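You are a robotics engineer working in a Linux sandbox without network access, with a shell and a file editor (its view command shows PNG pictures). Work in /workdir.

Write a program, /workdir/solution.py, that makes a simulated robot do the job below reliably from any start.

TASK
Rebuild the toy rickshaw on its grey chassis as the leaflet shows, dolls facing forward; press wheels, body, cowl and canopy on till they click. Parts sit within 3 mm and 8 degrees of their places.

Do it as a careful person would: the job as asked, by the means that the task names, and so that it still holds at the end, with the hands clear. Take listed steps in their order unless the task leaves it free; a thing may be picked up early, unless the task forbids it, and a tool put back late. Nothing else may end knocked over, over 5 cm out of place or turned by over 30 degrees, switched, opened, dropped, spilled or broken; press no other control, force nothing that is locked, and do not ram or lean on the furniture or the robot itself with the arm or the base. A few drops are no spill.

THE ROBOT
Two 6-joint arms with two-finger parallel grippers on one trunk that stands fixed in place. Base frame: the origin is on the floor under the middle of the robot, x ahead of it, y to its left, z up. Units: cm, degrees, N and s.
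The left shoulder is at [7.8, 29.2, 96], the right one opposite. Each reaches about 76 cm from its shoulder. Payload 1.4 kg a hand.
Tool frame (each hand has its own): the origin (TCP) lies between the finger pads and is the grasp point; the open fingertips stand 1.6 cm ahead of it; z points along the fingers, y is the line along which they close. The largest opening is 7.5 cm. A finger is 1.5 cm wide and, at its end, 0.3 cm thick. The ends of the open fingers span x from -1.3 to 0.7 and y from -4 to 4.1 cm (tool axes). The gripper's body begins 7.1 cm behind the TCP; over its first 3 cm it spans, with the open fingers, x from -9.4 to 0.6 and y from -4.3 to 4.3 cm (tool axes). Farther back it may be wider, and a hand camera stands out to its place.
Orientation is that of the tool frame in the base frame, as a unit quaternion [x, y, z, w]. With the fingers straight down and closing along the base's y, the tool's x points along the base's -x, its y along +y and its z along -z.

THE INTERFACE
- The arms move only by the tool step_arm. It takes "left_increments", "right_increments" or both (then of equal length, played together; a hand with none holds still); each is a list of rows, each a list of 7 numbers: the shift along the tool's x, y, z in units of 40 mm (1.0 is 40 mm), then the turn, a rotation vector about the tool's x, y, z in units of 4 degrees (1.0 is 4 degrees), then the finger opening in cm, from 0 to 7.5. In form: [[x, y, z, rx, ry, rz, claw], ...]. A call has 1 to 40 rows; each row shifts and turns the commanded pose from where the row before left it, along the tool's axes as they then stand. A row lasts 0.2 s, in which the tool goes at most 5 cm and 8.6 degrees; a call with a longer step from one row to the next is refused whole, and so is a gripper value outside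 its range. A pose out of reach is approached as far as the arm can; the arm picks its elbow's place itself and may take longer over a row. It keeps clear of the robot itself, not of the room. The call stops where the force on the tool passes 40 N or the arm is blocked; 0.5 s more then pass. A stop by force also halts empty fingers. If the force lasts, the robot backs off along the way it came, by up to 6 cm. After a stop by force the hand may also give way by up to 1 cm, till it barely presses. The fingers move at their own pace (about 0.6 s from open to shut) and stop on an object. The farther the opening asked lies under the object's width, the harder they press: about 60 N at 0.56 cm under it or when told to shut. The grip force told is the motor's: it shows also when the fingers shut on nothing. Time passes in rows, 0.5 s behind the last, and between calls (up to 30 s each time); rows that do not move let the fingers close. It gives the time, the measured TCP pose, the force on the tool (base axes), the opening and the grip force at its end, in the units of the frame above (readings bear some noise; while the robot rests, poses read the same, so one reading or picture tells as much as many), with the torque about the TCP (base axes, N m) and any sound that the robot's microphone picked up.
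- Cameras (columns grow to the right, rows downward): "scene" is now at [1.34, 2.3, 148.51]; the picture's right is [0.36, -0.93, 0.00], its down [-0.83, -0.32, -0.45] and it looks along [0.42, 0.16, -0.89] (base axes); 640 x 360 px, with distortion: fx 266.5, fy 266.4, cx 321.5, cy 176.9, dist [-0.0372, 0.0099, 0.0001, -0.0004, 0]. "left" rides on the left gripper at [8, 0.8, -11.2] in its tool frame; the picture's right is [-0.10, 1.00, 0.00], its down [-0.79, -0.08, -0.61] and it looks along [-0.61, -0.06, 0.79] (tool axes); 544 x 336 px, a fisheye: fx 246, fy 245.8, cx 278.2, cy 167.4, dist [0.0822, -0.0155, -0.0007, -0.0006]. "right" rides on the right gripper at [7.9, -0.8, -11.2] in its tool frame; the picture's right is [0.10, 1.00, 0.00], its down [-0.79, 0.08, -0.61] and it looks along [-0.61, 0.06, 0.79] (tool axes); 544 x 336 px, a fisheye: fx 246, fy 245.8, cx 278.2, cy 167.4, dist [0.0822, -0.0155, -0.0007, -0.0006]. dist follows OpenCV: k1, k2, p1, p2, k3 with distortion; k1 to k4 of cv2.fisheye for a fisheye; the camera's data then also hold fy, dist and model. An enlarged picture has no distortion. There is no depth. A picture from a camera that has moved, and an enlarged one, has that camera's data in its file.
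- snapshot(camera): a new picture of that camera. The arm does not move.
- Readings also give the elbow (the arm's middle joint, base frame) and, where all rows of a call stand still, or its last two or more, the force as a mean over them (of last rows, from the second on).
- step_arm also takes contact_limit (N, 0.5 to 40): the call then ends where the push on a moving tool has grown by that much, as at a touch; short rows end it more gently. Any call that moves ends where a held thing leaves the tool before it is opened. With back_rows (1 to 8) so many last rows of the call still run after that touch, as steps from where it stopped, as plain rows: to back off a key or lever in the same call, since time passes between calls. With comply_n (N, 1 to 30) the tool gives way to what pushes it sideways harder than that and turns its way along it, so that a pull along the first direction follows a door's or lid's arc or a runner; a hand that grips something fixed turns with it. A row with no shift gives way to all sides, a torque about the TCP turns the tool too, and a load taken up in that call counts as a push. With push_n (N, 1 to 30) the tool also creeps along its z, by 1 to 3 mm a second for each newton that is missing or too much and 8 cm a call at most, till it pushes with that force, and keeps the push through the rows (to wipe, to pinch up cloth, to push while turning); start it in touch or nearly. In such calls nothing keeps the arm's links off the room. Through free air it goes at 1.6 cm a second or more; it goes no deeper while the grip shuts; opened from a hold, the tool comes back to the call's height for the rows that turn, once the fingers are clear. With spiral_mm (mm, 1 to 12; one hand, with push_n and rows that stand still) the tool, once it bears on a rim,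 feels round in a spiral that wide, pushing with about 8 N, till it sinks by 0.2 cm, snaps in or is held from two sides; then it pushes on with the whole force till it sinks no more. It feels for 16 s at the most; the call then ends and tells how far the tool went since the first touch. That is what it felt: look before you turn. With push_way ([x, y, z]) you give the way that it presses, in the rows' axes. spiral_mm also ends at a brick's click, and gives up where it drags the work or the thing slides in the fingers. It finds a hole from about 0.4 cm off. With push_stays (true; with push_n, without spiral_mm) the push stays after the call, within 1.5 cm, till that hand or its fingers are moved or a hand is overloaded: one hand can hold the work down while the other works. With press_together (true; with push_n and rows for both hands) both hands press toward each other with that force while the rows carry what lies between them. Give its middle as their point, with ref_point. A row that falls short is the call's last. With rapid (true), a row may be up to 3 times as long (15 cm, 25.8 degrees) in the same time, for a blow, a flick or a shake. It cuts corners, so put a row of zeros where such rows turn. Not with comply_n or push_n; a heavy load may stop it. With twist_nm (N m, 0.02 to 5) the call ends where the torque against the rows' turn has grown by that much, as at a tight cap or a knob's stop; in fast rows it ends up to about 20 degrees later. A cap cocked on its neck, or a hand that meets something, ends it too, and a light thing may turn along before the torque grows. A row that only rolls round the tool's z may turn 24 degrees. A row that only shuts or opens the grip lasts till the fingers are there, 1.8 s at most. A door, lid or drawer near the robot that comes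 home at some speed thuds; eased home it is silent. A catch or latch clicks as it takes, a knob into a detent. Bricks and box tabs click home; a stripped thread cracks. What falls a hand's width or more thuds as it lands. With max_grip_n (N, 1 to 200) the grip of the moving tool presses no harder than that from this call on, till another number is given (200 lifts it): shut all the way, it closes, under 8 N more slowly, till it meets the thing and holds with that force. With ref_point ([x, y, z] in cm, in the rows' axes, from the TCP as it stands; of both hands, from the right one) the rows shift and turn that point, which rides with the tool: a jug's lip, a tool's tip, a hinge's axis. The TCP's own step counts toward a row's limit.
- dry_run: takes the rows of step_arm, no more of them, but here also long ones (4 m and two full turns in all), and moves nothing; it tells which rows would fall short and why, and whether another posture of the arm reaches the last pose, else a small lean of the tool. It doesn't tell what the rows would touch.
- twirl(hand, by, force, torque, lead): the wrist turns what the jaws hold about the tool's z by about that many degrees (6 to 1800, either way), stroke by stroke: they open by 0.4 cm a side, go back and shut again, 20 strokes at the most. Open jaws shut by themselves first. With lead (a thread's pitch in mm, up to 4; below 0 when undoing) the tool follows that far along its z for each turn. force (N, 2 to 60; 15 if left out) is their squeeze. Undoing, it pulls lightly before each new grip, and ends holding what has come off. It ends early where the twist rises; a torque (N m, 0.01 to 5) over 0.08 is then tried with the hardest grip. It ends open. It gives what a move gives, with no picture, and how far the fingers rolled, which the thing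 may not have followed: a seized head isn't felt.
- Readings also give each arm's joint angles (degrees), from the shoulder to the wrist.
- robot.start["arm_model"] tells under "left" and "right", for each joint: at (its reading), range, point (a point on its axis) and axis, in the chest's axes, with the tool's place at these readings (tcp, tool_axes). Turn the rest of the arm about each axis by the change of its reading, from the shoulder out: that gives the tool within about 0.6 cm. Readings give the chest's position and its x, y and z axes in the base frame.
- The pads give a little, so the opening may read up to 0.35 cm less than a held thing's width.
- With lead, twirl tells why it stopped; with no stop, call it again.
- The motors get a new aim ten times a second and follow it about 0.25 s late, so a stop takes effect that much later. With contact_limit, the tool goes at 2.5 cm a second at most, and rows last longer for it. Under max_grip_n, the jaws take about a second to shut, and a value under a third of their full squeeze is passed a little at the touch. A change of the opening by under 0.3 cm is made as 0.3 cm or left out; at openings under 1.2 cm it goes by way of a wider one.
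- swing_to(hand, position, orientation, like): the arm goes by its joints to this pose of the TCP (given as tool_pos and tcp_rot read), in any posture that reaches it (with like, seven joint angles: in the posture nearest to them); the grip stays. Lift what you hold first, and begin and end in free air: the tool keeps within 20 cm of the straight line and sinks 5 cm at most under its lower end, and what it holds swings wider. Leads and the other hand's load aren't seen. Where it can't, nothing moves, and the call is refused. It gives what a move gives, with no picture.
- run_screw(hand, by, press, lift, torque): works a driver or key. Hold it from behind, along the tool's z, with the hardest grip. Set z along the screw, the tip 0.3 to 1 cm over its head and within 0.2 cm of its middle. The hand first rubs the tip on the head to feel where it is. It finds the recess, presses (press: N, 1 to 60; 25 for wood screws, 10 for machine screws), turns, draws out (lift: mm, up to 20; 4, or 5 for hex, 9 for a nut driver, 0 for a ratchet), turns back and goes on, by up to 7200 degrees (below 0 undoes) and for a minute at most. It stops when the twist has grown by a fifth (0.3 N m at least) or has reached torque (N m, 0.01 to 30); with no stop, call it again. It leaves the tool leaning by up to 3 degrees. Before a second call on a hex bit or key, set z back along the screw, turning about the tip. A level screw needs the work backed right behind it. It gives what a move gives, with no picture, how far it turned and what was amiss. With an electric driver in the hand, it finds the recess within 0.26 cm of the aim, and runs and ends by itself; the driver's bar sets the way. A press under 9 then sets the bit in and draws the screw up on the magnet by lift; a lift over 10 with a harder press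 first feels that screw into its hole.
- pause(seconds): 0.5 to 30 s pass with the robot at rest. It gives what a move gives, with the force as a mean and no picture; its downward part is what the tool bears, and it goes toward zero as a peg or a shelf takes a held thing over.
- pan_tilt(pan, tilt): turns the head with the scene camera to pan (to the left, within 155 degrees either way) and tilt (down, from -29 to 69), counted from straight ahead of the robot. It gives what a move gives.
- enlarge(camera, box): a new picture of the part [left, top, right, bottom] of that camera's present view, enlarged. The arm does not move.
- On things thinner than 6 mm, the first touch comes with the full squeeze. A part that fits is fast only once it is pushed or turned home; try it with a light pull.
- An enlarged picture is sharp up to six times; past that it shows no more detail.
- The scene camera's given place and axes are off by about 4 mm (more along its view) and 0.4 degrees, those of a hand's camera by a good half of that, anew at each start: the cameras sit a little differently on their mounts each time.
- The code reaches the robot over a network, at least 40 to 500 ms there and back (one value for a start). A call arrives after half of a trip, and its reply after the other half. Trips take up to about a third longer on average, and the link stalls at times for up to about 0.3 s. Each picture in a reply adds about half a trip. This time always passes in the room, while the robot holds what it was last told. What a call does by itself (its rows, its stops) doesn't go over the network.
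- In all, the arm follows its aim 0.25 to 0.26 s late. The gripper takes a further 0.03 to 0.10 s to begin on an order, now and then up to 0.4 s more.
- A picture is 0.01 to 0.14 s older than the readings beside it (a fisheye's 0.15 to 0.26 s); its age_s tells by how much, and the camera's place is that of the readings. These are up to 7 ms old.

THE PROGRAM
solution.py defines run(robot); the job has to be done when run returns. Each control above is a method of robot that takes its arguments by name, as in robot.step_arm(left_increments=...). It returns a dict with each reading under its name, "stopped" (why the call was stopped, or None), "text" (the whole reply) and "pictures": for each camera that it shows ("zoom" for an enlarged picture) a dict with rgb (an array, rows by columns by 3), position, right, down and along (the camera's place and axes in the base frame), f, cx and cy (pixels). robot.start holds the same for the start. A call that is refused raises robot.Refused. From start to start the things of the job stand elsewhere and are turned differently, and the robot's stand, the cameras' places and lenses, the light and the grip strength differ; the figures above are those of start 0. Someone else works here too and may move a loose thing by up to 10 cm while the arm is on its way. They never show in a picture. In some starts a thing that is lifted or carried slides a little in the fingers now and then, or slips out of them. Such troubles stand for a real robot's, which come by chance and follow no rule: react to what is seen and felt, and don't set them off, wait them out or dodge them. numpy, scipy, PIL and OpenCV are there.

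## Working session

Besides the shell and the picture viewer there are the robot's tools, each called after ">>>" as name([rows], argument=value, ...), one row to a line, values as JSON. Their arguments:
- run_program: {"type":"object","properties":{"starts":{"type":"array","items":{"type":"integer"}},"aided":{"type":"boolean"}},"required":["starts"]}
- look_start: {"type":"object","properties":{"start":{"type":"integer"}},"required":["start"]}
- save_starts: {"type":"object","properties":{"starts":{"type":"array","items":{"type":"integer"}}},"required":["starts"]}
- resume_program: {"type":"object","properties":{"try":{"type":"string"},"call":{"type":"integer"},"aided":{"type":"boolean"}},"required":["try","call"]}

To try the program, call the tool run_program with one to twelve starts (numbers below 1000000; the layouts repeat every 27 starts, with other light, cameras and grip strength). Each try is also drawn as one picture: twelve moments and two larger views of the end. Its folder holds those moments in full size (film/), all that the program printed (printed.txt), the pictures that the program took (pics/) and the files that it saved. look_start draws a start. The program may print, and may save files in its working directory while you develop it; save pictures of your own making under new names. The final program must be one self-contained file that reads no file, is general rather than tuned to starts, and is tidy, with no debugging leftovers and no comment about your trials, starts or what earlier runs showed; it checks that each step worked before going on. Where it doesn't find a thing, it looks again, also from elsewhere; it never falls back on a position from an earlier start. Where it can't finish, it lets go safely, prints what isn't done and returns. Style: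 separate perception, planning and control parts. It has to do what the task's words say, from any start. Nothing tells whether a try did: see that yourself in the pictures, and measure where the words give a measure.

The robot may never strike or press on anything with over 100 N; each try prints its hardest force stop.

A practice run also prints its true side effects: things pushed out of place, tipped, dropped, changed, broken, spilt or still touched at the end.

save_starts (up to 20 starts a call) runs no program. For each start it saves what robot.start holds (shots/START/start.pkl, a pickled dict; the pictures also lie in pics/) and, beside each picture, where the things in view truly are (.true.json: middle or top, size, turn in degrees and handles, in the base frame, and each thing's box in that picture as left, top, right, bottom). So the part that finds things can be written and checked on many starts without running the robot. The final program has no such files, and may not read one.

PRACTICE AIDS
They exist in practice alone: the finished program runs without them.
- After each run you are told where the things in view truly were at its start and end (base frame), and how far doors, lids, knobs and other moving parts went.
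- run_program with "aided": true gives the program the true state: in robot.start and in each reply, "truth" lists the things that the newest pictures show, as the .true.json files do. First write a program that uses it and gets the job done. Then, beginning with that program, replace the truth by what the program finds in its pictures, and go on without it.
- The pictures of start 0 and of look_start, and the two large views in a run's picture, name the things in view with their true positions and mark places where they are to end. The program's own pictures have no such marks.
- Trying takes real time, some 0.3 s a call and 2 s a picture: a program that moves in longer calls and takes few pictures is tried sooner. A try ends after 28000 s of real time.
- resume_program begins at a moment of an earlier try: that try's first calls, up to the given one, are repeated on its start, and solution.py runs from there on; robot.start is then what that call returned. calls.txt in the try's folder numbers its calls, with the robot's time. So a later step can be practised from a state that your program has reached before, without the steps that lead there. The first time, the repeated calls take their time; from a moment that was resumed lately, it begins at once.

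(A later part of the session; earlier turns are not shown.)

```bash
cd /workdir && cat src/scout.py src/eyes.py
```

```text
import functools
import numpy as np
from scipy.ndimage import gaussian_filter
from geo import *
from spot import *
from steps import *


class Finder:
    """Goes through one overview of a hand: checks the known things in it and seeks the lost ones."""

    def __init__(self, eyes, hand, point):
        self.rig, self.eyes, self.hand = eyes.rig, eyes, hand
        self.view = Overview(hand.picture(point, 0.62 * norm(point - hand.camera.pose[:3, 3])), *self.expected())

    def expected(self, but=()):
        """The table, and the things whose places are well known, as the camera should see them."""
        seen = inv(self.hand.camera.pose)
        known = [(thing.shape, seen @ thing.pose) for thing in self.rig.scenery
                 if thing not in but and self.vagueness(thing) < 0.6 + thing.shape.reach / 20]
        return seen @ self.rig.table.pose, known

    def vagueness(self, thing):
        return np.sqrt(np.linalg.eigvalsh(self.rig.belief.doubt(self.hand.camera, thing)[:3, :3])[-1])

    def go_through(self):
        loose = sorted((thing for thing in self.rig.things if not thing.holder and thing.shape.lines is None),
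                       key=lambda thing: -thing.shape.reach)
        traced = self.trace(LEAFLET, np.arange(-40, 41, 4), 0.32), self.trace(TRAY, np.arange(0, 180, 5), 0.32)
        for thing in loose:
            if thing.found and thing.parent is self.rig.table:
                self.check(thing)
        for index, thing in enumerate(loose):
            if not thing.found and all(other.found for other in loose[:index] if other.shape is thing.shape):
                self.seek(thing)
        if not traced[1]:
            self.trace(TRAY, np.arange(0, 180, 5), 0.32)
        self.view.update(*self.expected())

    def trace(self, shape, headings, least):
        """Finds the leaflet or the trays; tells whether one was seen."""
        rig, camera, left = self.rig, self.hand.camera, [thing for thing in self.rig.things if thing.shape is shape]
        self.view.update(*self.expected(left))
        taken, traces = [], self.view.traces(shape, headings)
        for (merit, t), (next_best, _) in zip(traces, traces[1:]):
            twice = any(norm((t - other)[:3, 3]) < 22 for other in taken)
            if merit + 0.6 * (merit - next_best) < least or twice or not left:
                continue
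            taken.append(t)
            thing = min(left, key=lambda thing: norm((thing.pose - camera.pose @ t)[:3, 3]) if thing.found else 22)
            left.remove(thing)
            t = shape.nearest_alike(t, inv(camera.pose) @ thing.pose)
            noise = np.sqrt(0.5 / merit) * np.array([(0.3, 0.3, 0.5), (1.5, 1.5, 1)])
            if thing.found and rig.belief.surprise(camera, thing, t, *noise) < 5:
                rig.belief.tell(camera, thing, t, *noise)
            elif not thing.found or merit > 1.2 * least:
                self.enter(thing, t, spread(*noise))
                settle(rig, thing)
        return bool(taken)

    def enter(self, thing, t, covariance):
        thing.place(self.hand.camera, t, covariance)
        thing.attach(self.rig.table)
        thing.found = True

    def is_near(self, thing, points):
        """Which points on the table may be where a thing was last seen."""
        return norm((points - apply(thing.local, thing.shape.middle))[:, :2]) < 1.5 + 3 * self.vagueness(thing)

    def twins(self, thing):
        return [other for other in self.rig.things if other.shape is thing.shape and other is not thing and other.found
                and not other.holder]

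    def check(self, thing):
        """Measures a thing that is in sight. If it is not clearly where it should be, it is recognised anew."""
        camera, belief = self.hand.camera, self.rig.belief
        self.view.update(*self.expected(thing.members))
        if not self.in_sight(thing.shape, inv(camera.pose) @ thing.pose, 0.8):
            return
        picture = self.vagueness(thing) < 0.6 and self.hand.picture(thing.middle, thing.shape.reach + 2)
        clear = thing.sure and picture and self.eyes.fit(picture, self.hand, thing).agreement > 0.85
        anew = not clear and (picture or not self.twins(thing))
        fit = anew and self.recognise(thing, functools.partial(self.is_near, thing))
        if fit:
            fit.pose = thing.shape.nearest_alike(fit.pose, inv(camera.pose) @ thing.pose)
            if belief.surprise(camera, thing, fit.pose, 0.4, (4, 4, 90 if thing.shape.round else 4)) < 4:
                thing.sure |= fit.sure
            elif (fit.sure or not thing.sure
                  or fit.merit > 0.72 and self.eyes.fit(fit.picture, self.hand, thing).agreement < fit.agreement - 0.1):
                return self.take_in(thing, fit)
            else:
                fit = None
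        if picture:
            doubted = not (thing.sure or fit) and self.eyes.fit(picture, self.hand, thing).agreement < 0.75
            thing.found = not doubted and self.eyes.take_in(picture, self.hand, thing) is not False
        elif fit:
            thing.loosen(spread(0, (0, 0, 90 * thing.shape.round)))
            belief.absorb(camera, thing, fit)

    def seek(self, thing):
        def likely(points):
            taken = [self.is_near(twin, points) for twin in self.twins(thing)]
            return (distances_out(self.rig, points).min(0) < 70) & (points[:, 0] > 15) & ~np.any(taken, 0)

        self.view.update(*self.expected())
        fit = self.recognise(thing, likely)
        if fit:
            self.take_in(thing, fit)

    def take_in(self, thing, fit):
        self.enter(thing, fit.pose, spread(2, 20))
        self.rig.belief.absorb(self.hand.camera, thing, fit)
        thing.sure = fit.sure
        settle(self.rig, thing)

    def in_sight(self, shape, t, share):
        points, lens = apply(t, shape.skin[:, :3]), self.hand.lens
        return np.mean(self.view.shows(points) & lens.inside(lens.pixels(points))) > share

    def recognise(self, thing, likely):
        """Enlarges the places that look most like a thing with all that sits on it; gives the fit that proves it."""
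        shape = thing.shape.joined((part.shape, inv(thing.pose) @ part.pose) for part in thing.members[1:])
        view, camera, fits = self.view, self.hand.camera, []
        places = [view.guesses(shape, ray) for ray in view.spots(shape, likely, 8)]
        places = [guesses for guesses in places if guesses[0][0] > 0.27 and self.in_sight(shape, guesses[0][1], 0.6)]
        for guesses in sorted(places, key=lambda guesses: -guesses[0][0])[:3]:
            picture = self.hand.picture(apply(camera.pose @ guesses[0][1], shape.middle), shape.reach + 2)
            fits.append(view.proof(picture, shape, guesses, self.rig.belief.doubt(camera, self.rig.table)))
            if fits[-1] and fits[-1].merit > 0.78:
                break
        return max(filter(None, fits), key=lambda fit: fit.merit, default=None)


def settle(rig, thing):
    """Takes in that a thing lies flat on the table or in a tray, if it looks so."""
    trays = [tray for tray in rig.things if tray.shape is TRAY and tray.found]
    beyond = min((np.max(np.abs(apply(inv(tray.pose) @ thing.pose, thing.shape.corners)[:, :2]) - TRAY.high[:2], 1)
                  for tray in trays), key=np.min, default=np.ones(1))
    if thing.shape.lines is not None or beyond.min() > 0 and len(trays) == 2:
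        height, cm, degrees = 0, 0.03, 0.5
    elif beyond.max() < 0:
        height, cm, degrees = TRAY_FLOOR, 0.03, 0.5
    else:
        height, cm, degrees = TRAY_FLOOR / 2 + 0.4 * (beyond.min() < 0), 0.35, 3
    foot, steadiness = max(((thing.free_spin() @ inv(rest), steadiness) for rest, steadiness in thing.shape.rests),
                           key=lambda entry: (thing.local @ entry[0])[2, 2])
    now, degrees = thing.local @ foot, max(degrees, 4 * (5 < steadiness < 10))
    flat = shift(*now[:2, 3], height) @ turn("z", heading(now[:3, 0]))
    surprise = rig.belief.surprise(rig.table, thing, flat, (30, 30, 0.15 + cm), (1 + degrees, 1 + degrees, 90), foot)
    if thing.shape.lines is not None or surprise < 3.5:
        rig.belief.tell(rig.table, thing, flat, (30, 30, cm), (degrees, degrees, 90), foot)


class Scout:
    """Chooses where the hands look, till everything is found."""

    def __init__(self, rig, eyes, worker):
        self.rig, self.eyes, self.worker = rig, eyes, worker
        for name, shape in (("leaflet", LEAFLET), ("tray", TRAY), ("tray", TRAY), ("block", BLOCK)):
            Thing(rig, name, shape)
        self.looks = []

    @property
    def lost(self):
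        return [thing for thing in self.rig.things if not thing.found and thing.shape is not BLOCK]

    def survey(self):
        """Finds the things and the table's extent. Both hands look at the middle, so that they agree on it."""
        rig = self.rig
        self.search()
        found = [thing for thing in rig.things if thing.found and thing.shape is not LEAFLET]
        if not found:
            raise Trouble("nothing is found on the table")
        brinks = []
        for hand in rig.hands:
            points = np.vstack([apply(thing.local, thing.shape.corners) for thing in found])
            middle = np.r_[(points.min(0) + points.max(0))[:2] / 2 - (4, 0), rig.level]
            finder = self.look(hand, middle, lambda sights: 12 * (1 + sights[:, 2]))
            brinks.append(finder and Overview(hand.picture(), *finder.expected()).brink(points))
        rig.ground, rig.fences = bounds(rig, points, [brink for brink in brinks if brink is not None])
        self.search()

    def search(self, thorough=False):
        """Looks where lost things are likeliest, from ever other sides; if thorough, at the whole table."""
        rig, unseen = self.rig, np.ones(GROUND.shape[:2])
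        for tray in [thing for thing in rig.things if thing.shape is TRAY]:
            if any(thing.parent and norm(thing.middle - tray.middle) < 17 for thing in self.lost):
                tray.found = False
        sought = set(self.lost)
        for count in range(10):
            wanted = [thing for thing in self.lost if thing.shape.pinches or count < 5]
            if not wanted and not (thorough and np.mean(unseen[rig.ground > 0]) > 0.25 and count < 5):
                self.confirm()
                wanted = [thing for thing in self.lost if thing.shape.pinches]
                if not wanted:
                    break
            ground = np.dstack([GROUND, np.full(unseen.shape, rig.level + 1)])
            screens = self.screens()
            odds = unseen * lying_odds(rig, wanted, ground, screens)
            point = ground[np.unravel_index(gaussian_filter(odds, 7, mode="constant").argmax(), odds.shape)]
            lots = np.random.default_rng(0).uniform(size=odds.shape)
            nearby = odds * np.exp(-(norm(ground - point) / 12) ** 2) * lots
            spots = ground.reshape(-1, 3)[np.argsort(-nearby, None)[:24]]
            for hand in self.hands_for(point):
                finder = self.look(hand, point,
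                                   lambda sights: 12 * (1 + sights[:, 2]) + 8 * hidden(spots, sights, screens))
                if finder:
                    unseen[finder.view.shows(apply(inv(hand.camera.pose), ground), 25)] *= 0.05
                    break
            unseen[norm(ground - point) < 10] *= 0.7
            sought.update(self.lost)
        for thing in sought:
            if thing.found:
                settle(rig, thing)
            for part in thing.members[1:] if not thing.found else ():
                part.found = False

    def confirm(self):
        """Looks from near and from the side at the things that might lie otherwise than they seemed to."""
        for thing in [thing for thing in self.rig.things if thing.shape.pinches] * 2:
            if thing.found and not thing.sure:
                self.look_closer(thing)
        for thing in self.rig.things:
            thing.sure = True

    def look_closer(self, thing):
        points, screens = thing.surface, self.screens(thing)
        lengthwise = thing.pose[:3, np.argmax(thing.shape.high - thing.shape.low)]

        def wish(sights):
            return (12 * (sights[:, 2] + 0.6) ** 2 + 2 * (sights @ lengthwise) ** 2
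                    + 10 * hidden(points, sights, screens))

        for hand in self.hands_for(thing.middle):
            if self.look(hand, thing.middle, wish, thing.shape.reach + np.array([20, 25, 31])):
                break

    def screens(self, but=None):
        return [(thing.shape, thing.pose) for thing in self.rig.scenery
                if isinstance(thing, Thing) and not thing.holder and thing is not but]

    def hands_for(self, point):
        return sorted(self.rig.hands, key=lambda hand: norm((point - hand.chain.base)[:2]) + 25 * bool(hand.load))

    def look(self, hand, point, wish, distances=FAR_VIEWS):
        """Looks at a point from a new side and goes through what is seen; gives None if the hand can't get there."""
        self.get_ready(hand, point)
        if not self.view_anew(hand, point, wish, distances):
            return None
        finder = Finder(self.eyes, hand, point)
        finder.go_through()
        return finder

    def get_ready(self, hand, point):
        """Clears the room over a point for a hand, and shuts its fingers so that they hide less."""
        column = np.array([(*point[:2], point[2] + height, 12) for height in (10, 25, 40)])
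        for each in self.rig.hands:
            self.worker.rise(each)
        if gap_between(Room(hand).mate, column) < 4:
            self.worker.make_way(self.rig.other(hand), column)
        hand.claw = 0

    def view_anew(self, hand, point, wish, distances=NEAR_VIEWS):
        """Brings a hand to a sight of a point that is unlike the latest ones; tells whether it could."""
        def staleness(sights):
            return sum(3 * np.exp(-(norm(point - earlier) / 10) ** 2 - (angle_to(sights, sight) / 22) ** 2)
                       for earlier, sight in self.looks[-8:])

        arrived = self.worker.view(hand, point, lambda sights: wish(sights) + staleness(sights), distances)
        if arrived:
            self.looks.append((point, unit(point - hand.camera.pose[:3, 3])))
        return arrived

    def peer(self, hand, thing):
        """Brings a hand to a new and open sight of a thing from near; tells whether it could."""
        points, screens = thing.surface, self.screens(thing)
        self.worker.rise(hand)
        return self.view_anew(hand, thing.middle,
                              lambda sights: 6 * (sights[:, 2] + 0.5) ** 2 + 10 * hidden(points, sights, screens))

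    def face(self, doll):
        """Finds which way a doll faces: from its sides, and best from its front."""
        merits, spins = 0, turn("z", np.arange(0, 360, 4))
        hand, screens = self.hands_for(doll.middle)[0], self.screens(doll)

        def wish(sights):
            from_behind = count * (sights @ doll.pose[:3, 0])
            return 12 * (sights[:, 2] + 0.45) ** 2 + 12 * hidden(head[None], sights, screens) + 3 * from_behind

        self.get_ready(hand, doll.middle)
        for count in range(3):
            head = apply(doll.pose, HEAD)
            if not self.view_anew(hand, head, wish):
                continue
            picture = hand.picture(doll.middle, 4)
            doll.loosen(spread(0, (0, 0, 15)))
            if not self.eyes.take_in(picture, hand, doll):
                doll.found = False
                raise Trouble(f"the {doll.name} is not where it was")
            poses = inv(hand.camera.pose) @ doll.pose @ spins
            merits += facing(picture, doll.shape, poses, self.eyes.others(hand, doll))
            doll.reframe(spins[merits.argmax()])
            merits = np.roll(merits, -merits.argmax())
            doll.loosen(spread(0, (0, 0, 5)))
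            self.eyes.take_in(picture, hand, doll)
            if count and self.looks[-1][1] @ doll.pose[:3, 0] < -0.4:
                break
import numpy as np
from geo import *
from rig import *
from plan import *


class Eyes:
    """Measures things in the hands' pictures and tells the belief."""

    def __init__(self, rig):
        self.rig = rig

    def others(self, hand, thing):
        view = inv(hand.camera.pose)
        return [(other.shape, view @ other.pose) for other in self.rig.scenery if other is not thing]

    def fit(self, picture, hand, thing, extra=0, start=None, move=np.eye(4)):
        lever = adjoint(inv(move))
        doubt = lever @ self.rig.belief.doubt(hand.camera, thing) @ lever.T + FIT_NOISE + extra
        problem = picture, thing.shape, inv(hand.camera.pose) @ thing.pose @ move, doubt, self.others(hand, thing)
        return best_fit(*problem) if start is None else Fit(*problem, start, 0.06)

    def take_in(self, picture, hand, thing):
        """Fits a thing where it is believed to be; one that is free to shift, also a little beside that.
        Tells whether it was seen there; None if it should be hidden."""
        fit = first = self.fit(picture, hand, thing)
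        if fit.extent < 1.5:
            return None
        free = isinstance(thing, Thing) and not isinstance(thing.parent, Thing)
        leeway, least = (0.25, 4), 0.55
        for wider in ((0.25, 4), (0.9, 12)) if free else ():
            if fit.agreement < 0.85:
                second = self.fit(picture, hand, thing, self.shifts(hand, thing, *wider)[2])
                if second.extent > 0.7 * first.extent and second.agreement > fit.agreement + 0.1 + 0.7 / second.extent:
                    fit, leeway, least = second, wider, 0.68
        if fit.agreement < least or fit.extent < 1.5:
            return False
        if free and (fit is not first or fit.surprise > 3.5):
            fit = self.allow_for(fit, hand, thing, leeway)
        self.rig.belief.absorb(hand.camera, thing, fit)
        return True

    @staticmethod
    def shifts(hand, thing, cm, degrees):
        """The covariances of a slide of the thing and of a sway of the hand, and what both do to the view."""
        slide, sway = thing.play(cm, degrees), spread(cm / 3, degrees / 6) * (thing.holder is not hand)
        lever = adjoint(inv(thing.pose) @ hand.tool.pose)
        return slide, sway, slide + lever @ sway @ lever.T

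    def allow_for(self, fit, hand, thing, leeway):
        """Loosens the belief just enough to explain a fit, and fits anew from there."""
        slide, sway, both = self.shifts(hand, thing, *leeway)
        doubt = self.rig.belief.doubt(hand.camera, thing) + FIT_NOISE
        shares = 0.5 ** np.arange(7, 0, -1)
        share = next((s for s in shares if fit.twist @ np.linalg.solve(doubt + s * both, fit.twist) < 8), 1)
        thing.loosen(share * slide)
        hand.tool.loosen(share * sway)
        return self.fit(fit.picture, hand, thing, start=fit.pose)

    def verify(self, views, thing, play):
        """Tests in pictures of both hands whether a thing has kept its place, or lies clearly better within some play.
        Tells whether it was seen; None if too little of it shows."""
        near = [self.fit(picture, hand, thing) for hand, picture in views]
        weights = [fit.extent * (fit.extent > 1.5) for fit in near]
        if sum(weights) < 4:
            return None
        stays = np.average([fit.agreement for fit in near], weights=weights)
        if stays < 0.85:
            wide = [self.fit(picture, hand, thing, play) for hand, picture in views]
            agreements = [fit.agreement * (fit.extent > 0.7 * weight) for fit, weight in zip(wide, weights)]
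            if np.average(agreements, weights=weights) > max(stays + 0.12, 0.62):
                thing.loosen(play)
            elif stays < 0.5:
                return False
        for index in np.argsort(weights)[::-1]:
            self.take_in(views[index][1], views[index][0], thing)
        return True

    def rate(self, picture, hand, shape, t):
        """How much of the outline of a shape at a pose a picture shows, and how much it should."""
        outline = Outline(picture, shape, inv(hand.camera.pose) @ t, self.others(hand, None))
        return outline.weight.sum() * np.array([outline.search(4).agreement(), 1]) if len(outline) > 5 else np.zeros(2)

    def find_moved(self, views, thing, moves, play):
        """Seeks a thing that has made one of some moves, within some play; tells whether it was found."""
        trials = [[self.fit(picture, hand, thing, play, move=move) for hand, picture in views] for move in moves]
        extents, agreements = np.transpose([[(fit.extent, fit.agreement) for fit in fits] for fits in trials])
        extents, agreed = extents.sum(0) + 0.1, (extents * agreements).sum(0)
        best = np.argmax((agreed - len(views)) / extents)
        if agreed[best] < 0.68 * extents[best] or extents[best] < 3 * len(views):
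            return False
        thing.reframe(moves[best])
        thing.loosen(play)
        for (hand, _), fit in zip(views, trials[best]):
            self.rig.belief.absorb(hand.camera, thing, fit)
        return True

    def find_swung(self, picture, thing):
        """Seeks a held thing that has swung about the line between the pads; tells whether it was found."""
        pivot = inv(thing.local) @ shift(z=1)
        swings = pivot @ turn("y", np.arange(-90, 91, 10)) @ inv(pivot)
        return self.find_moved([(thing.holder, picture)], thing, swings, thing.play(0.3, 6))

    def measure(self, hand, things, point=None, radius=None):
        """Takes an enlarged picture about the first thing, or a point, and tells which things were seen in it."""
        point = things[0].middle if point is None else point
        picture = hand.picture(point, radius or things[0].shape.reach + 1.5)
        return [self.take_in(picture, hand, thing) for thing in things]

    def know_fingers(self, hand):
        """Finds how the camera sits on the hand."""
        return self.measure(hand, [hand.tool], apply(hand.tool.pose, (0, 0, -0.5)), 6.5)[0]
```

```bash
cd /workdir && cat src/shapes.py src/parts.py; cat /tmp/drop.py; cat /tmp/off.py; cat runs/064_start96/log.txt | tail -30
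```

```text
import functools
import numpy as np
from scipy.spatial import ConvexHull
from geo import *

COLOURS = dict(
    table=(195, 190, 180), clear=(195, 190, 180), paper=(200, 195, 180), grey=(120, 118, 118), black=(32, 32, 32),
    finger=(38, 38, 38), hole=(10, 10, 10), steel=(120, 120, 120), lead=(75, 73, 73), red=(150, 35, 32),
    brown=(88, 48, 28), orange=(205, 110, 25), blue=(42, 65, 135), strap=(175, 170, 165), green=(40, 80, 40),
    pink=(140, 65, 80), skin=(140, 90, 55), hair=(38, 32, 28), yellow=(170, 130, 15), lamp=(150, 145, 125),
    wood=(140, 105, 60), hub=(105, 105, 105))


class Solid:
    """A convex piece of one colour: the hull of some points, swollen by a rounding radius."""

    def __init__(self, points, colour, radius=0.0, trust=1.0):
        self.points, self.colour, self.radius, self.trust = np.asarray(points, float), colour, radius, trust

    def moved(self, t):
        return Solid(apply(t, self.points), self.colour, self.radius, self.trust)


def box(x, y, z, colour, radius=0.0, trust=1.0):
    spans = [(-s, s) if np.isscalar(s) else sorted(s) for s in (x, y, z)]
    x, y, z = [(low + radius, high - radius) for low, high in spans]
    return Solid([(a, b, c) for a in x for b in y for c in z], colour, radius, trust)


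def slab(outline, y, colour, radius=0.0, trust=1.0):
    """An outline in the x-z plane, drawn out along y."""
    return Solid([(a, b, c) for a, c in outline for b in ((-y, y) if np.isscalar(y) else y)], colour, radius, trust)


def lathe(profile, colour, at=(0, 0, 0), axis="z", sides=20, trust=1.0):
    """A profile of (radius, height) pairs, turned about an axis."""
    angles = np.arange(sides) * 2 * np.pi / sides
    swell = 1 + (1 - np.cos(np.pi / sides)) * 0.6
    points = np.array([(r * swell * np.cos(a), r * swell * np.sin(a), h) for r, h in profile for a in angles])
    order = dict(x=[2, 0, 1], y=[1, 2, 0], z=[0, 1, 2])[axis]
    return Solid(points[:, order] + at, colour, trust=trust)


def mirrored(*solids):
    return [*solids, *(s.moved(np.diag([1.0, -1, 1, 1])) for s in solids)]


def drawn(sign, *strokes):
    """Bright (1) or dark (-1) lines between pairs of ends, as points along them and their directions."""
    parts = [np.linspace(a, b, int(norm(np.subtract(b, a)) / 1.5)) for a, b in strokes]
    tangents = [unit(np.gradient(part, axis=0)) for part in parts]
    return sign, np.float32(np.vstack(parts)), np.float32(np.vstack(tangents))


class Shape:
    """Solids made ready for sight tests (face planes) and for fitting (points along the edges).
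    `alike` tells in how many ways it can be turned about z with no change to be seen (0: in any way);
    `pinches` are (middle, axis, width, cost) of the places where two fingers can hold it;
    a pale thing is known by its thin `lines`, and by its `prints`: for some colours, the points that have it;
    one that looks much the same when turned over has a `flip`: that turn, and the shape of what tells it apart."""

    def __init__(self, solids, pinches=(), alike=1, round_=False, spacing=0.2, lines=None, prints=(), flip=None):
        self.solids, self.pinches, self.alike, self.round = solids, pinches, alike, round_
        self.lines, self.prints, self.flip = lines, prints, flip
        self.hulls = [ConvexHull(solid.points) for solid in solids]
        planes, starts, rows = [], [], []
        for index, (solid, hull) in enumerate(zip(solids, self.hulls)):
            faces = hull.equations
            if solid.radius > 0.05:
                bevels = (faces[:, None] + faces[hull.neighbors]).reshape(-1, 4)
                faces = np.vstack([faces, bevels / norm(bevels[:, :3])[:, None]])
            faces = faces[np.unique(faces.round(4), axis=0, return_index=True)[1]]
            starts.append(sum(map(len, planes)))
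            planes.append(faces - [0, 0, 0, solid.radius])
            if solid.trust > 0:
                rows += [(*row, index) for row in self._edge_points(hull, spacing)]
        self.planes, self.starts = np.vstack(planes).astype(np.float32), np.array(starts)
        rows = np.array(rows).reshape(-1, 14)
        self.point, self.tangent, self.face_a, self.face_b = (rows[:, i:i + 3] for i in (0, 3, 6, 9))
        self.length, self.owner = rows[:, 12], rows[:, 13].astype(int)
        self.radius = np.array([s.radius for s in solids])[self.owner]
        self.trust = np.array([s.trust for s in solids])[self.owner]
        self.sharp = (np.sum(self.face_a * self.face_b, 1) < 0.65) & (self.radius < 0.04)
        self.colours = np.array([COLOURS[s.colour] for s in solids], float)
        self.unseen = np.array([s.colour == "clear" for s in solids])
        for out, along in ((self.face_a, self.face_b), (self.face_b, self.face_a)):
            beyond = self._heights(self.point + 0.06 * out - 0.03 * along)
            same = np.all(self.colours[:, None] == self.colours[self.owner], 2)
            self.sharp &= ~np.any((beyond < 0) & same, 0)
        corners = np.vstack([s.points + s.radius * way for s in solids for way in (*np.eye(3), *-np.eye(3))])
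        self.corners = corners[ConvexHull(corners).vertices]
        self.low, self.high = corners.min(0), corners.max(0)
        self.middle, self.reach = (self.low + self.high) / 2, norm(self.high - self.low) / 2

    @staticmethod
    def _edge_points(hull, spacing):
        for face, neighbours in enumerate(hull.neighbors):
            for corner, other in enumerate(neighbours):
                a, b = hull.equations[face, :3], hull.equations[other, :3]
                if other < face or a @ b > 0.9999:
                    continue
                start, end = hull.points[np.delete(hull.simplices[face], corner)]
                length = norm(end - start)
                count = max(1, int(round(length / spacing)))
                for s in (np.arange(count) + 0.5) / count:
                    yield (*(start + s * (end - start)), *((end - start) / length), *a, *b, length / count)

    def joined(self, placed):
        """This shape together with some others, each at its pose on it."""
        added = [solid.moved(t) for other, t in placed for solid in other.solids]
        return Shape([*self.solids, *added], self.pinches, flip=self.flip) if added else self

    def nearest_alike(self, t, other):
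        """Of the poses in which the shape looks as it does in `t`, the one that is nearest to another."""
        poses = t @ turn("z", np.arange(0, 360, 360 / (self.alike or 360)))
        return poses[angle_between(poses, other).argmin()]

    def turn_between(self, t, other):
        """By how many degrees two poses differ, but for turns that change little to be seen."""
        return angle_to(t[:3, 2], other[:3, 2]) if self.round else angle_between(self.nearest_alike(t, other), other)

    def cast(self, origin, rays):
        """Distance along each unit ray to the first solid that it meets (inf if none), and that solid."""
        depth, solid = np.full(len(rays), np.inf), np.zeros(len(rays), int)
        to_middle = self.middle - origin
        along = rays @ to_middle
        near = np.flatnonzero(to_middle @ to_middle - along ** 2 < self.reach ** 2)
        if len(near):
            height = (self.planes[:, :3] @ origin + self.planes[:, 3]).astype(np.float32)[:, None]
            slope = self.planes[:, :3] @ rays[near].T.astype(np.float32)
            slope[slope == 0] = 1e-9
            crossing = -height / slope
            enter = np.maximum.reduceat(np.where(slope < 0, crossing, 0), self.starts)
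            leave = np.minimum.reduceat(np.where(slope > 0, crossing, np.inf), self.starts)
            enter[(enter >= leave) | (enter <= 0) | self.unseen[:, None]] = np.inf
            solid[near] = enter.argmin(0)
            depth[near] = enter.min(0)
        return depth, solid

    def _heights(self, points):
        return np.maximum.reduceat(self.planes[:, :3] @ points.T.astype(np.float32) + self.planes[:, 3:], self.starts)

    def gap(self, t, spheres, most=2.0):
        """For each set of spheres (x, y, z, radius), at least how far it is from the shape at pose `t`."""
        points, radii = (spheres[..., :3] - t[:3, 3]) @ t[:3, :3], spheres[..., 3]
        gaps = norm(np.maximum(np.abs(points - self.middle) - (self.high - self.middle), 0)) - radii
        near = gaps < most
        if near.any():
            exact = self._heights(points[near]).min(0) - radii[near]
            gaps[near] = np.where(gaps[near] > -radii[near], np.maximum(gaps[near], exact), exact)
        return np.minimum(gaps.min(-1), most)

    def skin(self):
        """Some points of the surface, as spheres."""
        points = np.vstack([self.point[::1 + len(self.point) // 110], self.corners[::1 + len(self.corners) // 40]])
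        return np.column_stack([points, np.zeros(len(points))])

    def main_colours(self):
        """The colours that cover much of it, the chief one first."""
        colours, kinds = np.unique(self.colours, axis=0, return_inverse=True)
        areas = np.bincount(kinds.ravel(), [hull.area for hull in self.hulls])
        chief = (areas > 0.2 * areas.max()) & (colours.min(1) < 150)
        return np.array([colours[n] for n in np.argsort(-areas) if chief[n]])

    def balance(self):
        """The centre of its weight."""
        return np.average([s.points.mean(0) for s in self.solids], 0, [hull.volume for hull in self.hulls])

    def steadiness(self, down):
        """By how many degrees it can be tipped, lying with this direction down, before it falls."""
        points = (self.corners - self.balance) @ frame_along(down, (0.1, 1, 0.2))
        height = points[:, 2].max()
        feet = points[points[:, 2] > height - 0.04, :2]
        if len(feet) < 3:
            return 0.0
        return np.degrees(np.arctan2(-ConvexHull(feet, qhull_options="QJ").equations[:, 2].max(), height))

    def rests(self):
        """The poses in which it can lie over the origin on the plane z = 0, each with its steadiness."""
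        sides = [(1, 0, 0), (-1, 0, 0)] if self.round else ConvexHull(self.corners).equations[:, :3]
        rated, found = [(self.steadiness(down), down) for down in map(unit, [-UP, UP, *sides])], []
        for steadiness, down in sorted(rated, key=lambda entry: -entry[0]):
            lying = self.round and down[2] == 0
            if (steadiness > 2.5 or lying) and all(angle_to(down, -t[2, :3]) > 12 for t, _ in found):
                t = pose(axes=frame_along(-down, (0, 1, 0) if abs(down[1]) < 0.8 else UP).T)
                rest = shift(*-apply(t, self.middle)[:2], (self.corners @ down).max()) @ t
                found.append((rest, max(steadiness, 8 * lying)))
        return found
import functools
from shapes import *


def peg(x, y, low, top, colour):
    return lathe([(0.29, low), (0.29, top - 0.15), (0.18, top)], colour, (x, y, 0), sides=12)


def stub(x, inner, outer):
    return lathe([(0.25, inner), (0.25, outer - 0.12), (0.16, outer)], "steel", (x, 0, 0.7), "y", 12, 0.3)


def bevelled(x, y, z, colour, bevel=0.15):
    """A key that narrows at its top."""
    return Solid([*box(x, y, (z[0], z[1] - bevel), colour).points,
                  *box((x[0] + bevel, x[1] - bevel), y - bevel, z, colour).points], colour)


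def arch(x, z, inner, outer, y, colour):
    angles = np.radians(np.linspace(25, 155, 7))
    return [slab([(x + r * np.cos(a), z + r * np.sin(a)) for a in pair for r in (inner, outer)], y, colour)
            for pair in zip(angles, angles[1:])]


def dome(radius, low, colour, at, axis="z", rings=7, sides=20, trust=1.0):
    """The part of a ball that lies more than `low` beyond its middle."""
    angles = np.linspace(np.arcsin(low / radius), 1.53, rings)
    return lathe(zip(radius * np.cos(angles), radius * np.sin(angles)), colour, at, axis, sides, trust)


HEAD = (0, 0, 3.235)


def doll(colour):
    return Shape([lathe([(0.86, 0), (0.89, 0.3), (0.89, 1.8), (0.67, 2.3), (0.3, 2.55)], colour, sides=24),
                  dome(0.825, -0.8, "skin", HEAD, rings=12), dome(0.85, 0.41, "hair", HEAD, rings=5),
                  dome(0.845, -0.16, "hair", HEAD, "x").moved(turn("z", 180)),
                  *mirrored(dome(0.107, -0.09, "hair", (0.72, 0.28, 3.3), "x", 4, 6, 0.5))],
                 across(1.2, 1.78, 0), round_=True)


def across(height, width, cost):
    """Pinches from all sides of something round."""
    return [((0, 0, height), (np.cos(a), np.sin(a), 0), width, cost) for a in np.radians(range(0, 180, 30))]


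STUDS = [bevelled((8.5, 9.27), 0.84, (1.2, 1.93), "grey"),
         *mirrored(*(peg(x, 1.3, 1.2, 2, "grey") for x in (3.52, 12.01)))]
CHASSIS = Shape([
    box((0, 12.9), 2.5, (0, 1.2), "grey", 0.03), box((12.9, 15.5), 0.365, (0.02, 1.2), "black"),
    box((-0.28, 0), 2.38, (0.28, 0.81), "black"), *mirrored(stub(2.82, 2.5, 3.3), stub(14.73, 0.365, 1.19)), *STUDS],
    [((x, 0, 0.6), "y", 5.0, abs(x - 7.5) / 4) for x in (1.0, 4.8, 6.0, 7.2, 8.6, 10.2, 11.6)],
    flip=(shift(z=1.2) @ turn("x", 180), Shape(STUDS)))
WHEEL = Shape([lathe([(1.55, 0), (1.7, 0.22), (1.7, 0.87), (1.55, 1.02)], "black", sides=32),
               lathe([(1.1, 0.9), (1.1, 1.025)], "hub", sides=24, trust=0.5),
               lathe([(0.3, -0.005), (0.3, 0.1)], "hole", sides=12, trust=0.7)],
              across(0.55, 3.4, 0), alike=0, round_=True)
BODY = Shape([
    box(3.5, 2.5, (0, 0.9), "black"), box((-3.5, -3.14), 2.5, (0.9, 3.2), "black"),
    box((3.15, 3.5), 2.5, (0.9, 2.4), "black"), box((-3.76, -3.5), 2.76, (2.45, 2.7), "black"),
    box((-0.09, 0.21), 0.8, (0.9, 1.5), "black"), box((-3.53, -3.5), 1.02, (1.04, 1.79), "yellow"),
    *mirrored(slab([(-3.5, 0.9), (-3.5, 3.2), (0.81, 3.2), (1.41, 2.0), (1.41, 0.9)], (2.14, 2.5), "black"),
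              slab([(1.41, 0.9), (1.41, 1.37), (3.15, 2.4), (3.5, 2.4), (3.5, 0.9)], (2.14, 2.5), "black"),
              box((-3.5, 0.6), (2.5, 2.76), (2.45, 2.7), "black"),
              *arch(-0.7, -0.485, 2.02, 2.24, (2.5, 3.71), "black"),
              box((-3.56, -3.5), (1.4, 2.25), (1.15, 2.0), "red"))],
    [((-0.3, 0, 2.57), "y", 5.52, 0), ((2.7, 0, 0.9), "y", 5.0, 2), ((3.325, 0, 1.8), "x", 0.35, 3),
     ((-3.2, 1.9, 1.6), "z", 3.2, 4), ((-3.2, -1.9, 1.6), "z", 3.2, 4)])
COWL = Shape([
    box((-1.5, 0.9), 2.5, (0, 2.68), "black"), lathe([(0.29, 2.66), (0.29, 2.685)], "hole", (-0.9, 0, 0), sides=12),
    *mirrored(lathe([(0.425, 0.9), (0.34, 1.03), (0.13, 1.09)], "lamp", (0, 2.01, 1.975), "x", 12)),
    slab([(0.9, 1.48), (0.9, 1.77), (2.53, 1.87), (3.72, 1.57), (4.19, 1.18)], 1.59, "orange")],
    [((-0.2, 0, 1.6), "y", 5.0, 0), ((-0.3, 0, 2.3), "x", 2.4, 2),
     *(((-0.3, y, 1.34), "z", 2.68, 2) for y in (-1.7, 0, 1.7))])
SEAT = Shape([box(1.2, 1.49, (0, 1.99), "brown", 0.08), box((-1.49, -1.11), 1.49, (0.92, 3.2), "brown", 0.12),
              peg(0, 0, 1.99, 2.79, "brown")],
             [((-0.1, 0, 1.4), "y", 2.98, 0), ((-0.15, 0, 1.5), "x", 2.69, 1), ((-1.3, 0, 2.7), "x", 0.38, 3)])
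BENCH = Shape([box((-1.83, 1.06), 2.05, (0, 1.3), "red", 0.16), box((-1.83, -1.12), 2.05, (1.27, 4.03), "red", 0.22),
               peg(0, 0, 1.3, 2.09, "red")],
              [((-1.475, 0, 3.2), "y", 4.1, 0), ((-0.4, 0, 0.65), "y", 4.1, 0.5), ((-1.475, 0, 3.2), "x", 0.71, 0.5),
               ((0, 1.3, 0.65), "z", 1.3, 2), ((0, -1.3, 0.65), "z", 1.3, 2)])
HANDLEBAR = Shape(
    [lathe([(0.15, -0.9), (0.245, -0.77), (0.245, 0)], "steel", sides=12, trust=0.5),
     lathe([(0.495, 0), (0.495, 1.21)], "lead"), lathe([(0.317, -1.8), (0.317, 1.8)], "lead", (0, 0, 1.51), "y")],
    [*(((x, 0, 1.5), "y", 3.4, 0.5 + 5 * abs(x)) for x in (-0.15, 0, 0.15)), ((0, 0, 1.5), "x", 0.62, 1.5),
     ((0, 0, 0.65), "x", 0.98, 0), ((0, 0, 0.55), "y", 0.98, 1.5), ((0, 0, 0.45), "z", 2.7, 3),
     *(((0, y, 1.5), "z", 0.62, abs(y)) for y in (-1.5, -1.15, 1.15, 1.5))], alike=2)
DRIVER, PASSENGER = doll("green"), doll("pink")
QUARTER = np.radians(np.linspace(0, 90, 6))


def roof_rib(x, low, top):
    return [(x, side * y, z) for side in (-1, 1)
            for y, z in [(2.85, low), *zip(1.98 + 0.87 * np.cos(QUARTER), top - 0.69 + 0.69 * np.sin(QUARTER))]]


def screen_frame(low, top, y):
    return slab([(6.63 - 0.095 * z - back, z) for z in (low, top) for back in (0, 0.54)], y, "orange")


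CANOPY = Shape([
    Solid([*(p for a in QUARTER for p in roof_rib(-5.05 - 1.59 * np.cos(a), 4, 4.42 + 1.19 * np.sin(a))),
           *roof_rib(-2.55, 4, 5.61)], "orange"),
    Solid([*roof_rib(-2.55, 4.86, 5.61), *roof_rib(4.9, 4.86, 5.61), *roof_rib(6.17, 4.75, 5.42)], "orange"),
    box((-6.64, -6.35), 2.6, (0, 4), "orange"), box((-6.66, -6.64), 1.4, (2.17, 3.57), "lead"),
    slab([(6.35 - 0.107 * z - back, z) for z in (0.67, 4.52) for back in (0, 0.05)], 2.13, "clear", trust=0),
    screen_frame(0, 0.67, 2.13), screen_frame(4.52, 5, 2.13), bevelled((-2.65, -0.85), 0.4, (5.61, 6.4), "orange"),
    *mirrored(box((-6.64, -2.55), (2.6, 2.85), (0, 4), "orange"), screen_frame(0, 5, (2.13, 2.5)))],
    [((-1.0, 0, 4.85), "y", 5.65, 1.5), ((-3.2, 0, 4.0), "y", 5.65, 0), ((2.5, 0, 4.85), "y", 5.65, 3.6),
     ((-1.75, 0, 6.0), "x", 1.8, 2.5), ((-1.75, 0, 6.0), "y", 0.8, 2.5),
     *(((-4.3, y, 2.8), "z", 5.61, 3) for y in (-1.7, 1.7))])
SUITCASE = Shape([box(1.9, 1.3, (0, 1.59), "blue", 0.1), box((1.24, 1.58), 1.315, (0.06, 1.62), "strap"),
                  box((-1.58, -1.24), 1.315, (0.06, 1.62), "strap")],
                 [*(((0, 0, z), axis, width, cost) for axis, width in (("y", 2.6), ("x", 3.8))
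                    for z, cost in ((0.85, 0), (1.38, 4))),
                  ((0, 0, 0.795), "z", 1.59, 1)], alike=2)
BLOCK = Shape([box(0.9, 0.9, (0, 1.2), "wood")], alike=4)
PAGE = shift(z=0.2) @ turn("y", 30)
LEAFLET = Shape([slab([(0, 0), (19.3, 0), (15.1, 26.5), (0, 0.2)], 21, "paper")], spacing=1.0, lines=drawn(
    -1, *(apply(PAGE, [(0, -20, z), (0, 20, z)]) for z in (-0.16, 0.72, 9.56, 18.32, 27.12)),
    *(apply(PAGE, [(0, y, 1), (0, y, 27)]) for y in (-20.24, -10.16, 0, 10.16, 20.24))),
    prints=[(colour, apply(PAGE, [(0, y, z) for y, z in spots])) for colour, spots in (
        ("blue", [(5.1, 5.4), (-3.9, 7.9), (-13.3, 4.5), (1.1, 8.6)]),
        ("orange", [(15.6, 6.4), (-5.8, 6.8), (-1.9, 6), (-7.6, 3), (-11.3, 4.5), (-16, 4.5), (-19, 4.6),
                    (14.7, 13.7)]),
        ("black", [(16.3, 14.3), (-13.5, 23.3), (-2.5, 3.6), (8.7, 20.2), (3.8, 23.4), (-8.8, 21.8)]))])
TRAY_FLOOR = 0.4
TRAY = Shape([
    box(15.4, 10.9, (0, TRAY_FLOOR), "clear", trust=0), *mirrored(box(15.5, (10.6, 11), (0, 1.55), "table")),
    box((15.1, 15.5), 11, (0, 1.55), "table"), box((-15.5, -15.1), 11, (0, 1.55), "table")],
    alike=2, spacing=1.0, lines=drawn(1, *([(-14, y, 1.5), (14, y, 1.5)] for y in (-10.8, 10.8)),
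                                      *([(x, -9.5, 1.5), (x, 9.5, 1.5)] for x in (-15.3, 15.3))))

BASE_PLATE = Shape([box((-20, 18), 38, (78, 86.5), "black", trust=0)])
UNSEEN = Shape([box((20, 120), 100, (0, 12), "black", trust=0), box((52, 120), 100, (0, 30), "black", trust=0),
                *mirrored(box((0, 120), (58, 100), (0, 80), "black", trust=0))])
WALL = Shape([box((0, 60), 150, (0, 80), "black", trust=0)])
MAST = Shape([box((-12, 0), 4, (86, 150), "black", trust=0)])

FINGER_SECTIONS = [  # z; then x and the inner and outer y of the front edge; then those of the back edge
    (1.52, 0.5, 0, 0.05, -0.25, 0.05, 0.1), (1.3, 0.65, 0, 0.25, -0.54, 0, 0.27), (0, 0.68, 0, 0.44, -1.7, 0, 0.49),
    (-1.5, 0.66, 0, 0.73, -3.06, 0.08, 0.76), (-3, 0.67, 0.16, 1.34, -4.39, 0.17, 1.41),
    (-4.5, 0.66, 0.21, 1.97, -6.18, 0.32, 1.66), (-6.2, 0.66, 0.43, 2.58, -9.14, 0.3, 1.5)]


@functools.lru_cache(maxsize=64)
def gripper(width):
    """The hand at an opening, in the tool frame."""
    rings = [[(xf, width / 2 + a, z), (xf, width / 2 + b, z), (xb, width / 2 + c, z), (xb, width / 2 + d, z)]
             for z, xf, a, b, xb, c, d in FINGER_SECTIONS]
    pieces = [Solid(a + b, "finger", trust=float(a[0][2] > -2)) for a, b in zip(rings, rings[1:])]
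    return Shape([*mirrored(*pieces), box((-9.4, 0.7), 5.5, (-10, -6.2), "finger", trust=0)], spacing=0.3)
import sys; sys.path.insert(0,'/workdir/exp')
import harness
from harness import *
def sights(job,tag):
    out=[]; ch=job.chassis
    for hand in job.rig.hands*2:
        job.worker.rise(hand)
        if job.scout.view_anew(hand,ch.middle,lambda s:10*(s[:,2]+.85)**2,(23,27,32)):
            pic=hand.picture(ch.middle,9.5); ok=job.eyes.take_in(pic,hand,ch)
            v=inv(hand.camera.pose); pic.blurs={}
            out.append(dict(pic=pic,ok=ok,at=v@ch.pose,known=[(name_of(job.rig,t),v@t.pose,round(hand.width,2)) for t in job.rig.scenery],widths={h.side:h.width for h in job.rig.hands},truth=NOW['robot'].truth,up=inv(ch.pose)@job.rig.table.pose))
    pickle.dump(dict(views=out,merged=job.merged),open(f'set_{tag}.pkl','wb')); say('SET',tag,N(),len(out),true_offsets())
def drop(job,name,x,y,rnd,tilt=35):
    w,th,ch=job.worker,job.parts[name],job.chassis
    hand=w.fetch(th,lambda who,g:np.zeros(len(g.pose)))
    for _ in range(300):
        R=pose(axes=rot(rnd.normal(0,np.radians(tilt),3)))@turn('z',rnd.uniform(0,360))
        for z in np.arange(3,12,.3):
            T=ch.pose@shift(x,y,z)@R@pose(-th.shape.middle); tool=T@inv(th.local)
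            if Room(hand).gaps(tool,hand.width+1.5,hand.load_spheres())>.7: break
        if z<9 and hand.solve(tool)[1]>8 and lean(tool[None])[0]<50: break
    w.go(hand,shift(z=4)@tool,still=1); hand.move(tool,cm=1,still=2)
    th.attach(job.rig.table); th.found=False; hand.grip(hand.width+1.5); hand.move(shift(z=5)@hand.tool.pose,cm=1.5)
def run(robot):
    import cv2; cv2.setNumThreads(1)
    instrument(); job=restore(robot,'/workdir/runs/063_start96/state_576.pkl'); rnd=np.random.default_rng(1)
    job.parts['seat'].found=False
    try:
        sights(job,'a')
        drop(job,'handlebar',5.0,0,rnd); sights(job,'b')
        drop(job,'suitcase',2.5,0,rnd,15); sights(job,'c')
        drop(job,'driver',5.3,0.3,rnd); sights(job,'d')
    except Exception: say(traceback.format_exc())
import sys; sys.path.insert(0,'/workdir/exp')
from harness import *
class Dummy:
    start=None; Refused=Exception
def load(r,n): return restore(Dummy(),f"/workdir/runs/{r.replace('_','_start')}/state_{n}.pkl")
    see 614 r suitcase  ag 0.99 ext 24 sur 0.7 [ 0.   -0.04 -0.02 -0.02 -0.08 -0.13]
    grip 617 right 0 -> 2.51 56.3 [1.2 0.5 2.5]
    see 619 r suitcase  ag 0.98 ext 21 sur 0.5 [-0.05  0.01  0.01  0.14 -0.15  0.16]
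    make_way 619 left
    get_free 619 left
    grip 623 right 4.01 -> 4.0 0.1 [0.  0.6 0.2]
    view 625 left True [39.59 30.61 86.11]
    see 626 l chassis  ag 0.63 0.62 0.62 ext 91 sur 0.7 [-0.06 -0.01 -0.01 -0.17 -0.21 -0.11]
    view 627 right True [38.01 -2.51 94.39]
    see 628 r chassis  ag 0.66 0.66 0.66 ext 103 sur 0.9 [ 0.   -0.14 -0.02  0.15  0.    0.12]
    view 630 left True [41.35 24.84 94.5 ]
    see 631 l chassis  ag 0.63 0.64 0.64 ext 91 sur 0.6 [-0.01 -0.   -0.05 -0.23 -0.09 -0.06]
    view 632 right True [43.42  9.2  99.49]
    see 633 r chassis  ag 0.76 0.75 0.77 ext 76 sur 1.1 [ 0.03 -0.18 -0.03  0.15  0.11  0.12]
SET c 633 4 sea [-0.3 -1.2  0.4] y-5 t20 ben y0 han [-6.4 -0.6 -1.6] y50 t69 sui [-1.4  0.8 -5.8] y-6 t40
  take 633 driver right w 1.78 at [ 0.   -0.33  0.87] z [ 0.   -0.71 -0.71] x [ 0.    0.71 -0.71] 
    see 635 r driver  ag 0.95 ext 18 sur 1.5 [-0.19  0.08 -0.23  0.21  0.39 -0.44]
    see 637 r driver  ag 0.96 ext 17 sur 0.5 [-0.03 -0.02  0.    0.08  0.06 -0.06]
    grip 643 right 0 -> 1.68 55.9 [ 1.7  0.9 -0.3]
    see 645 r driver  ag 0.91 ext 13 sur 0.6 [ 0.01 -0.06  0.03  0.4  -0.02 -0.08]
    grip 648 right 3.18 -> 3.2 0.1 [ 0.  -0.4  0. ]
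    view 651 left True [54.09 25.37 97.67]
    see 652 l chassis  ag 0.70 0.70 0.70 ext 105 sur 0.7 [ 0.05 -0.01 -0.06  0.01  0.12  0.18]
    view 653 right True [28.97  1.01 90.28]
    see 654 r chassis  ag 0.66 0.66 0.66 ext 91 sur 1.3 [-0.18  0.1   0.15  0.19 -0.04 -0.21]
    view 656 left True [54.25 13.82 97.64]
    see 657 l chassis  ag 0.77 0.75 0.75 ext 77 sur 1.3 [ 0.1  -0.13  0.01  0.1   0.24  0.2 ]
    view 659 right True [52.82 -2.3  94.64]
    see 660 r chassis  ag 0.75 0.75 0.75 ext 98 sur 1.0 [ 0.09 -0.16  0.06 -0.36  0.09  0.17]
SET d 660 4 sea [-0.3 -1.3  0.4] y0 t20 ben y0 han [-6.4 -0.6 -1.6] y50 t69 dri [-2.7  4.6 -5.3] y-148 t92 sui [-1.4  0.7 -5.8] y-8 t42
```

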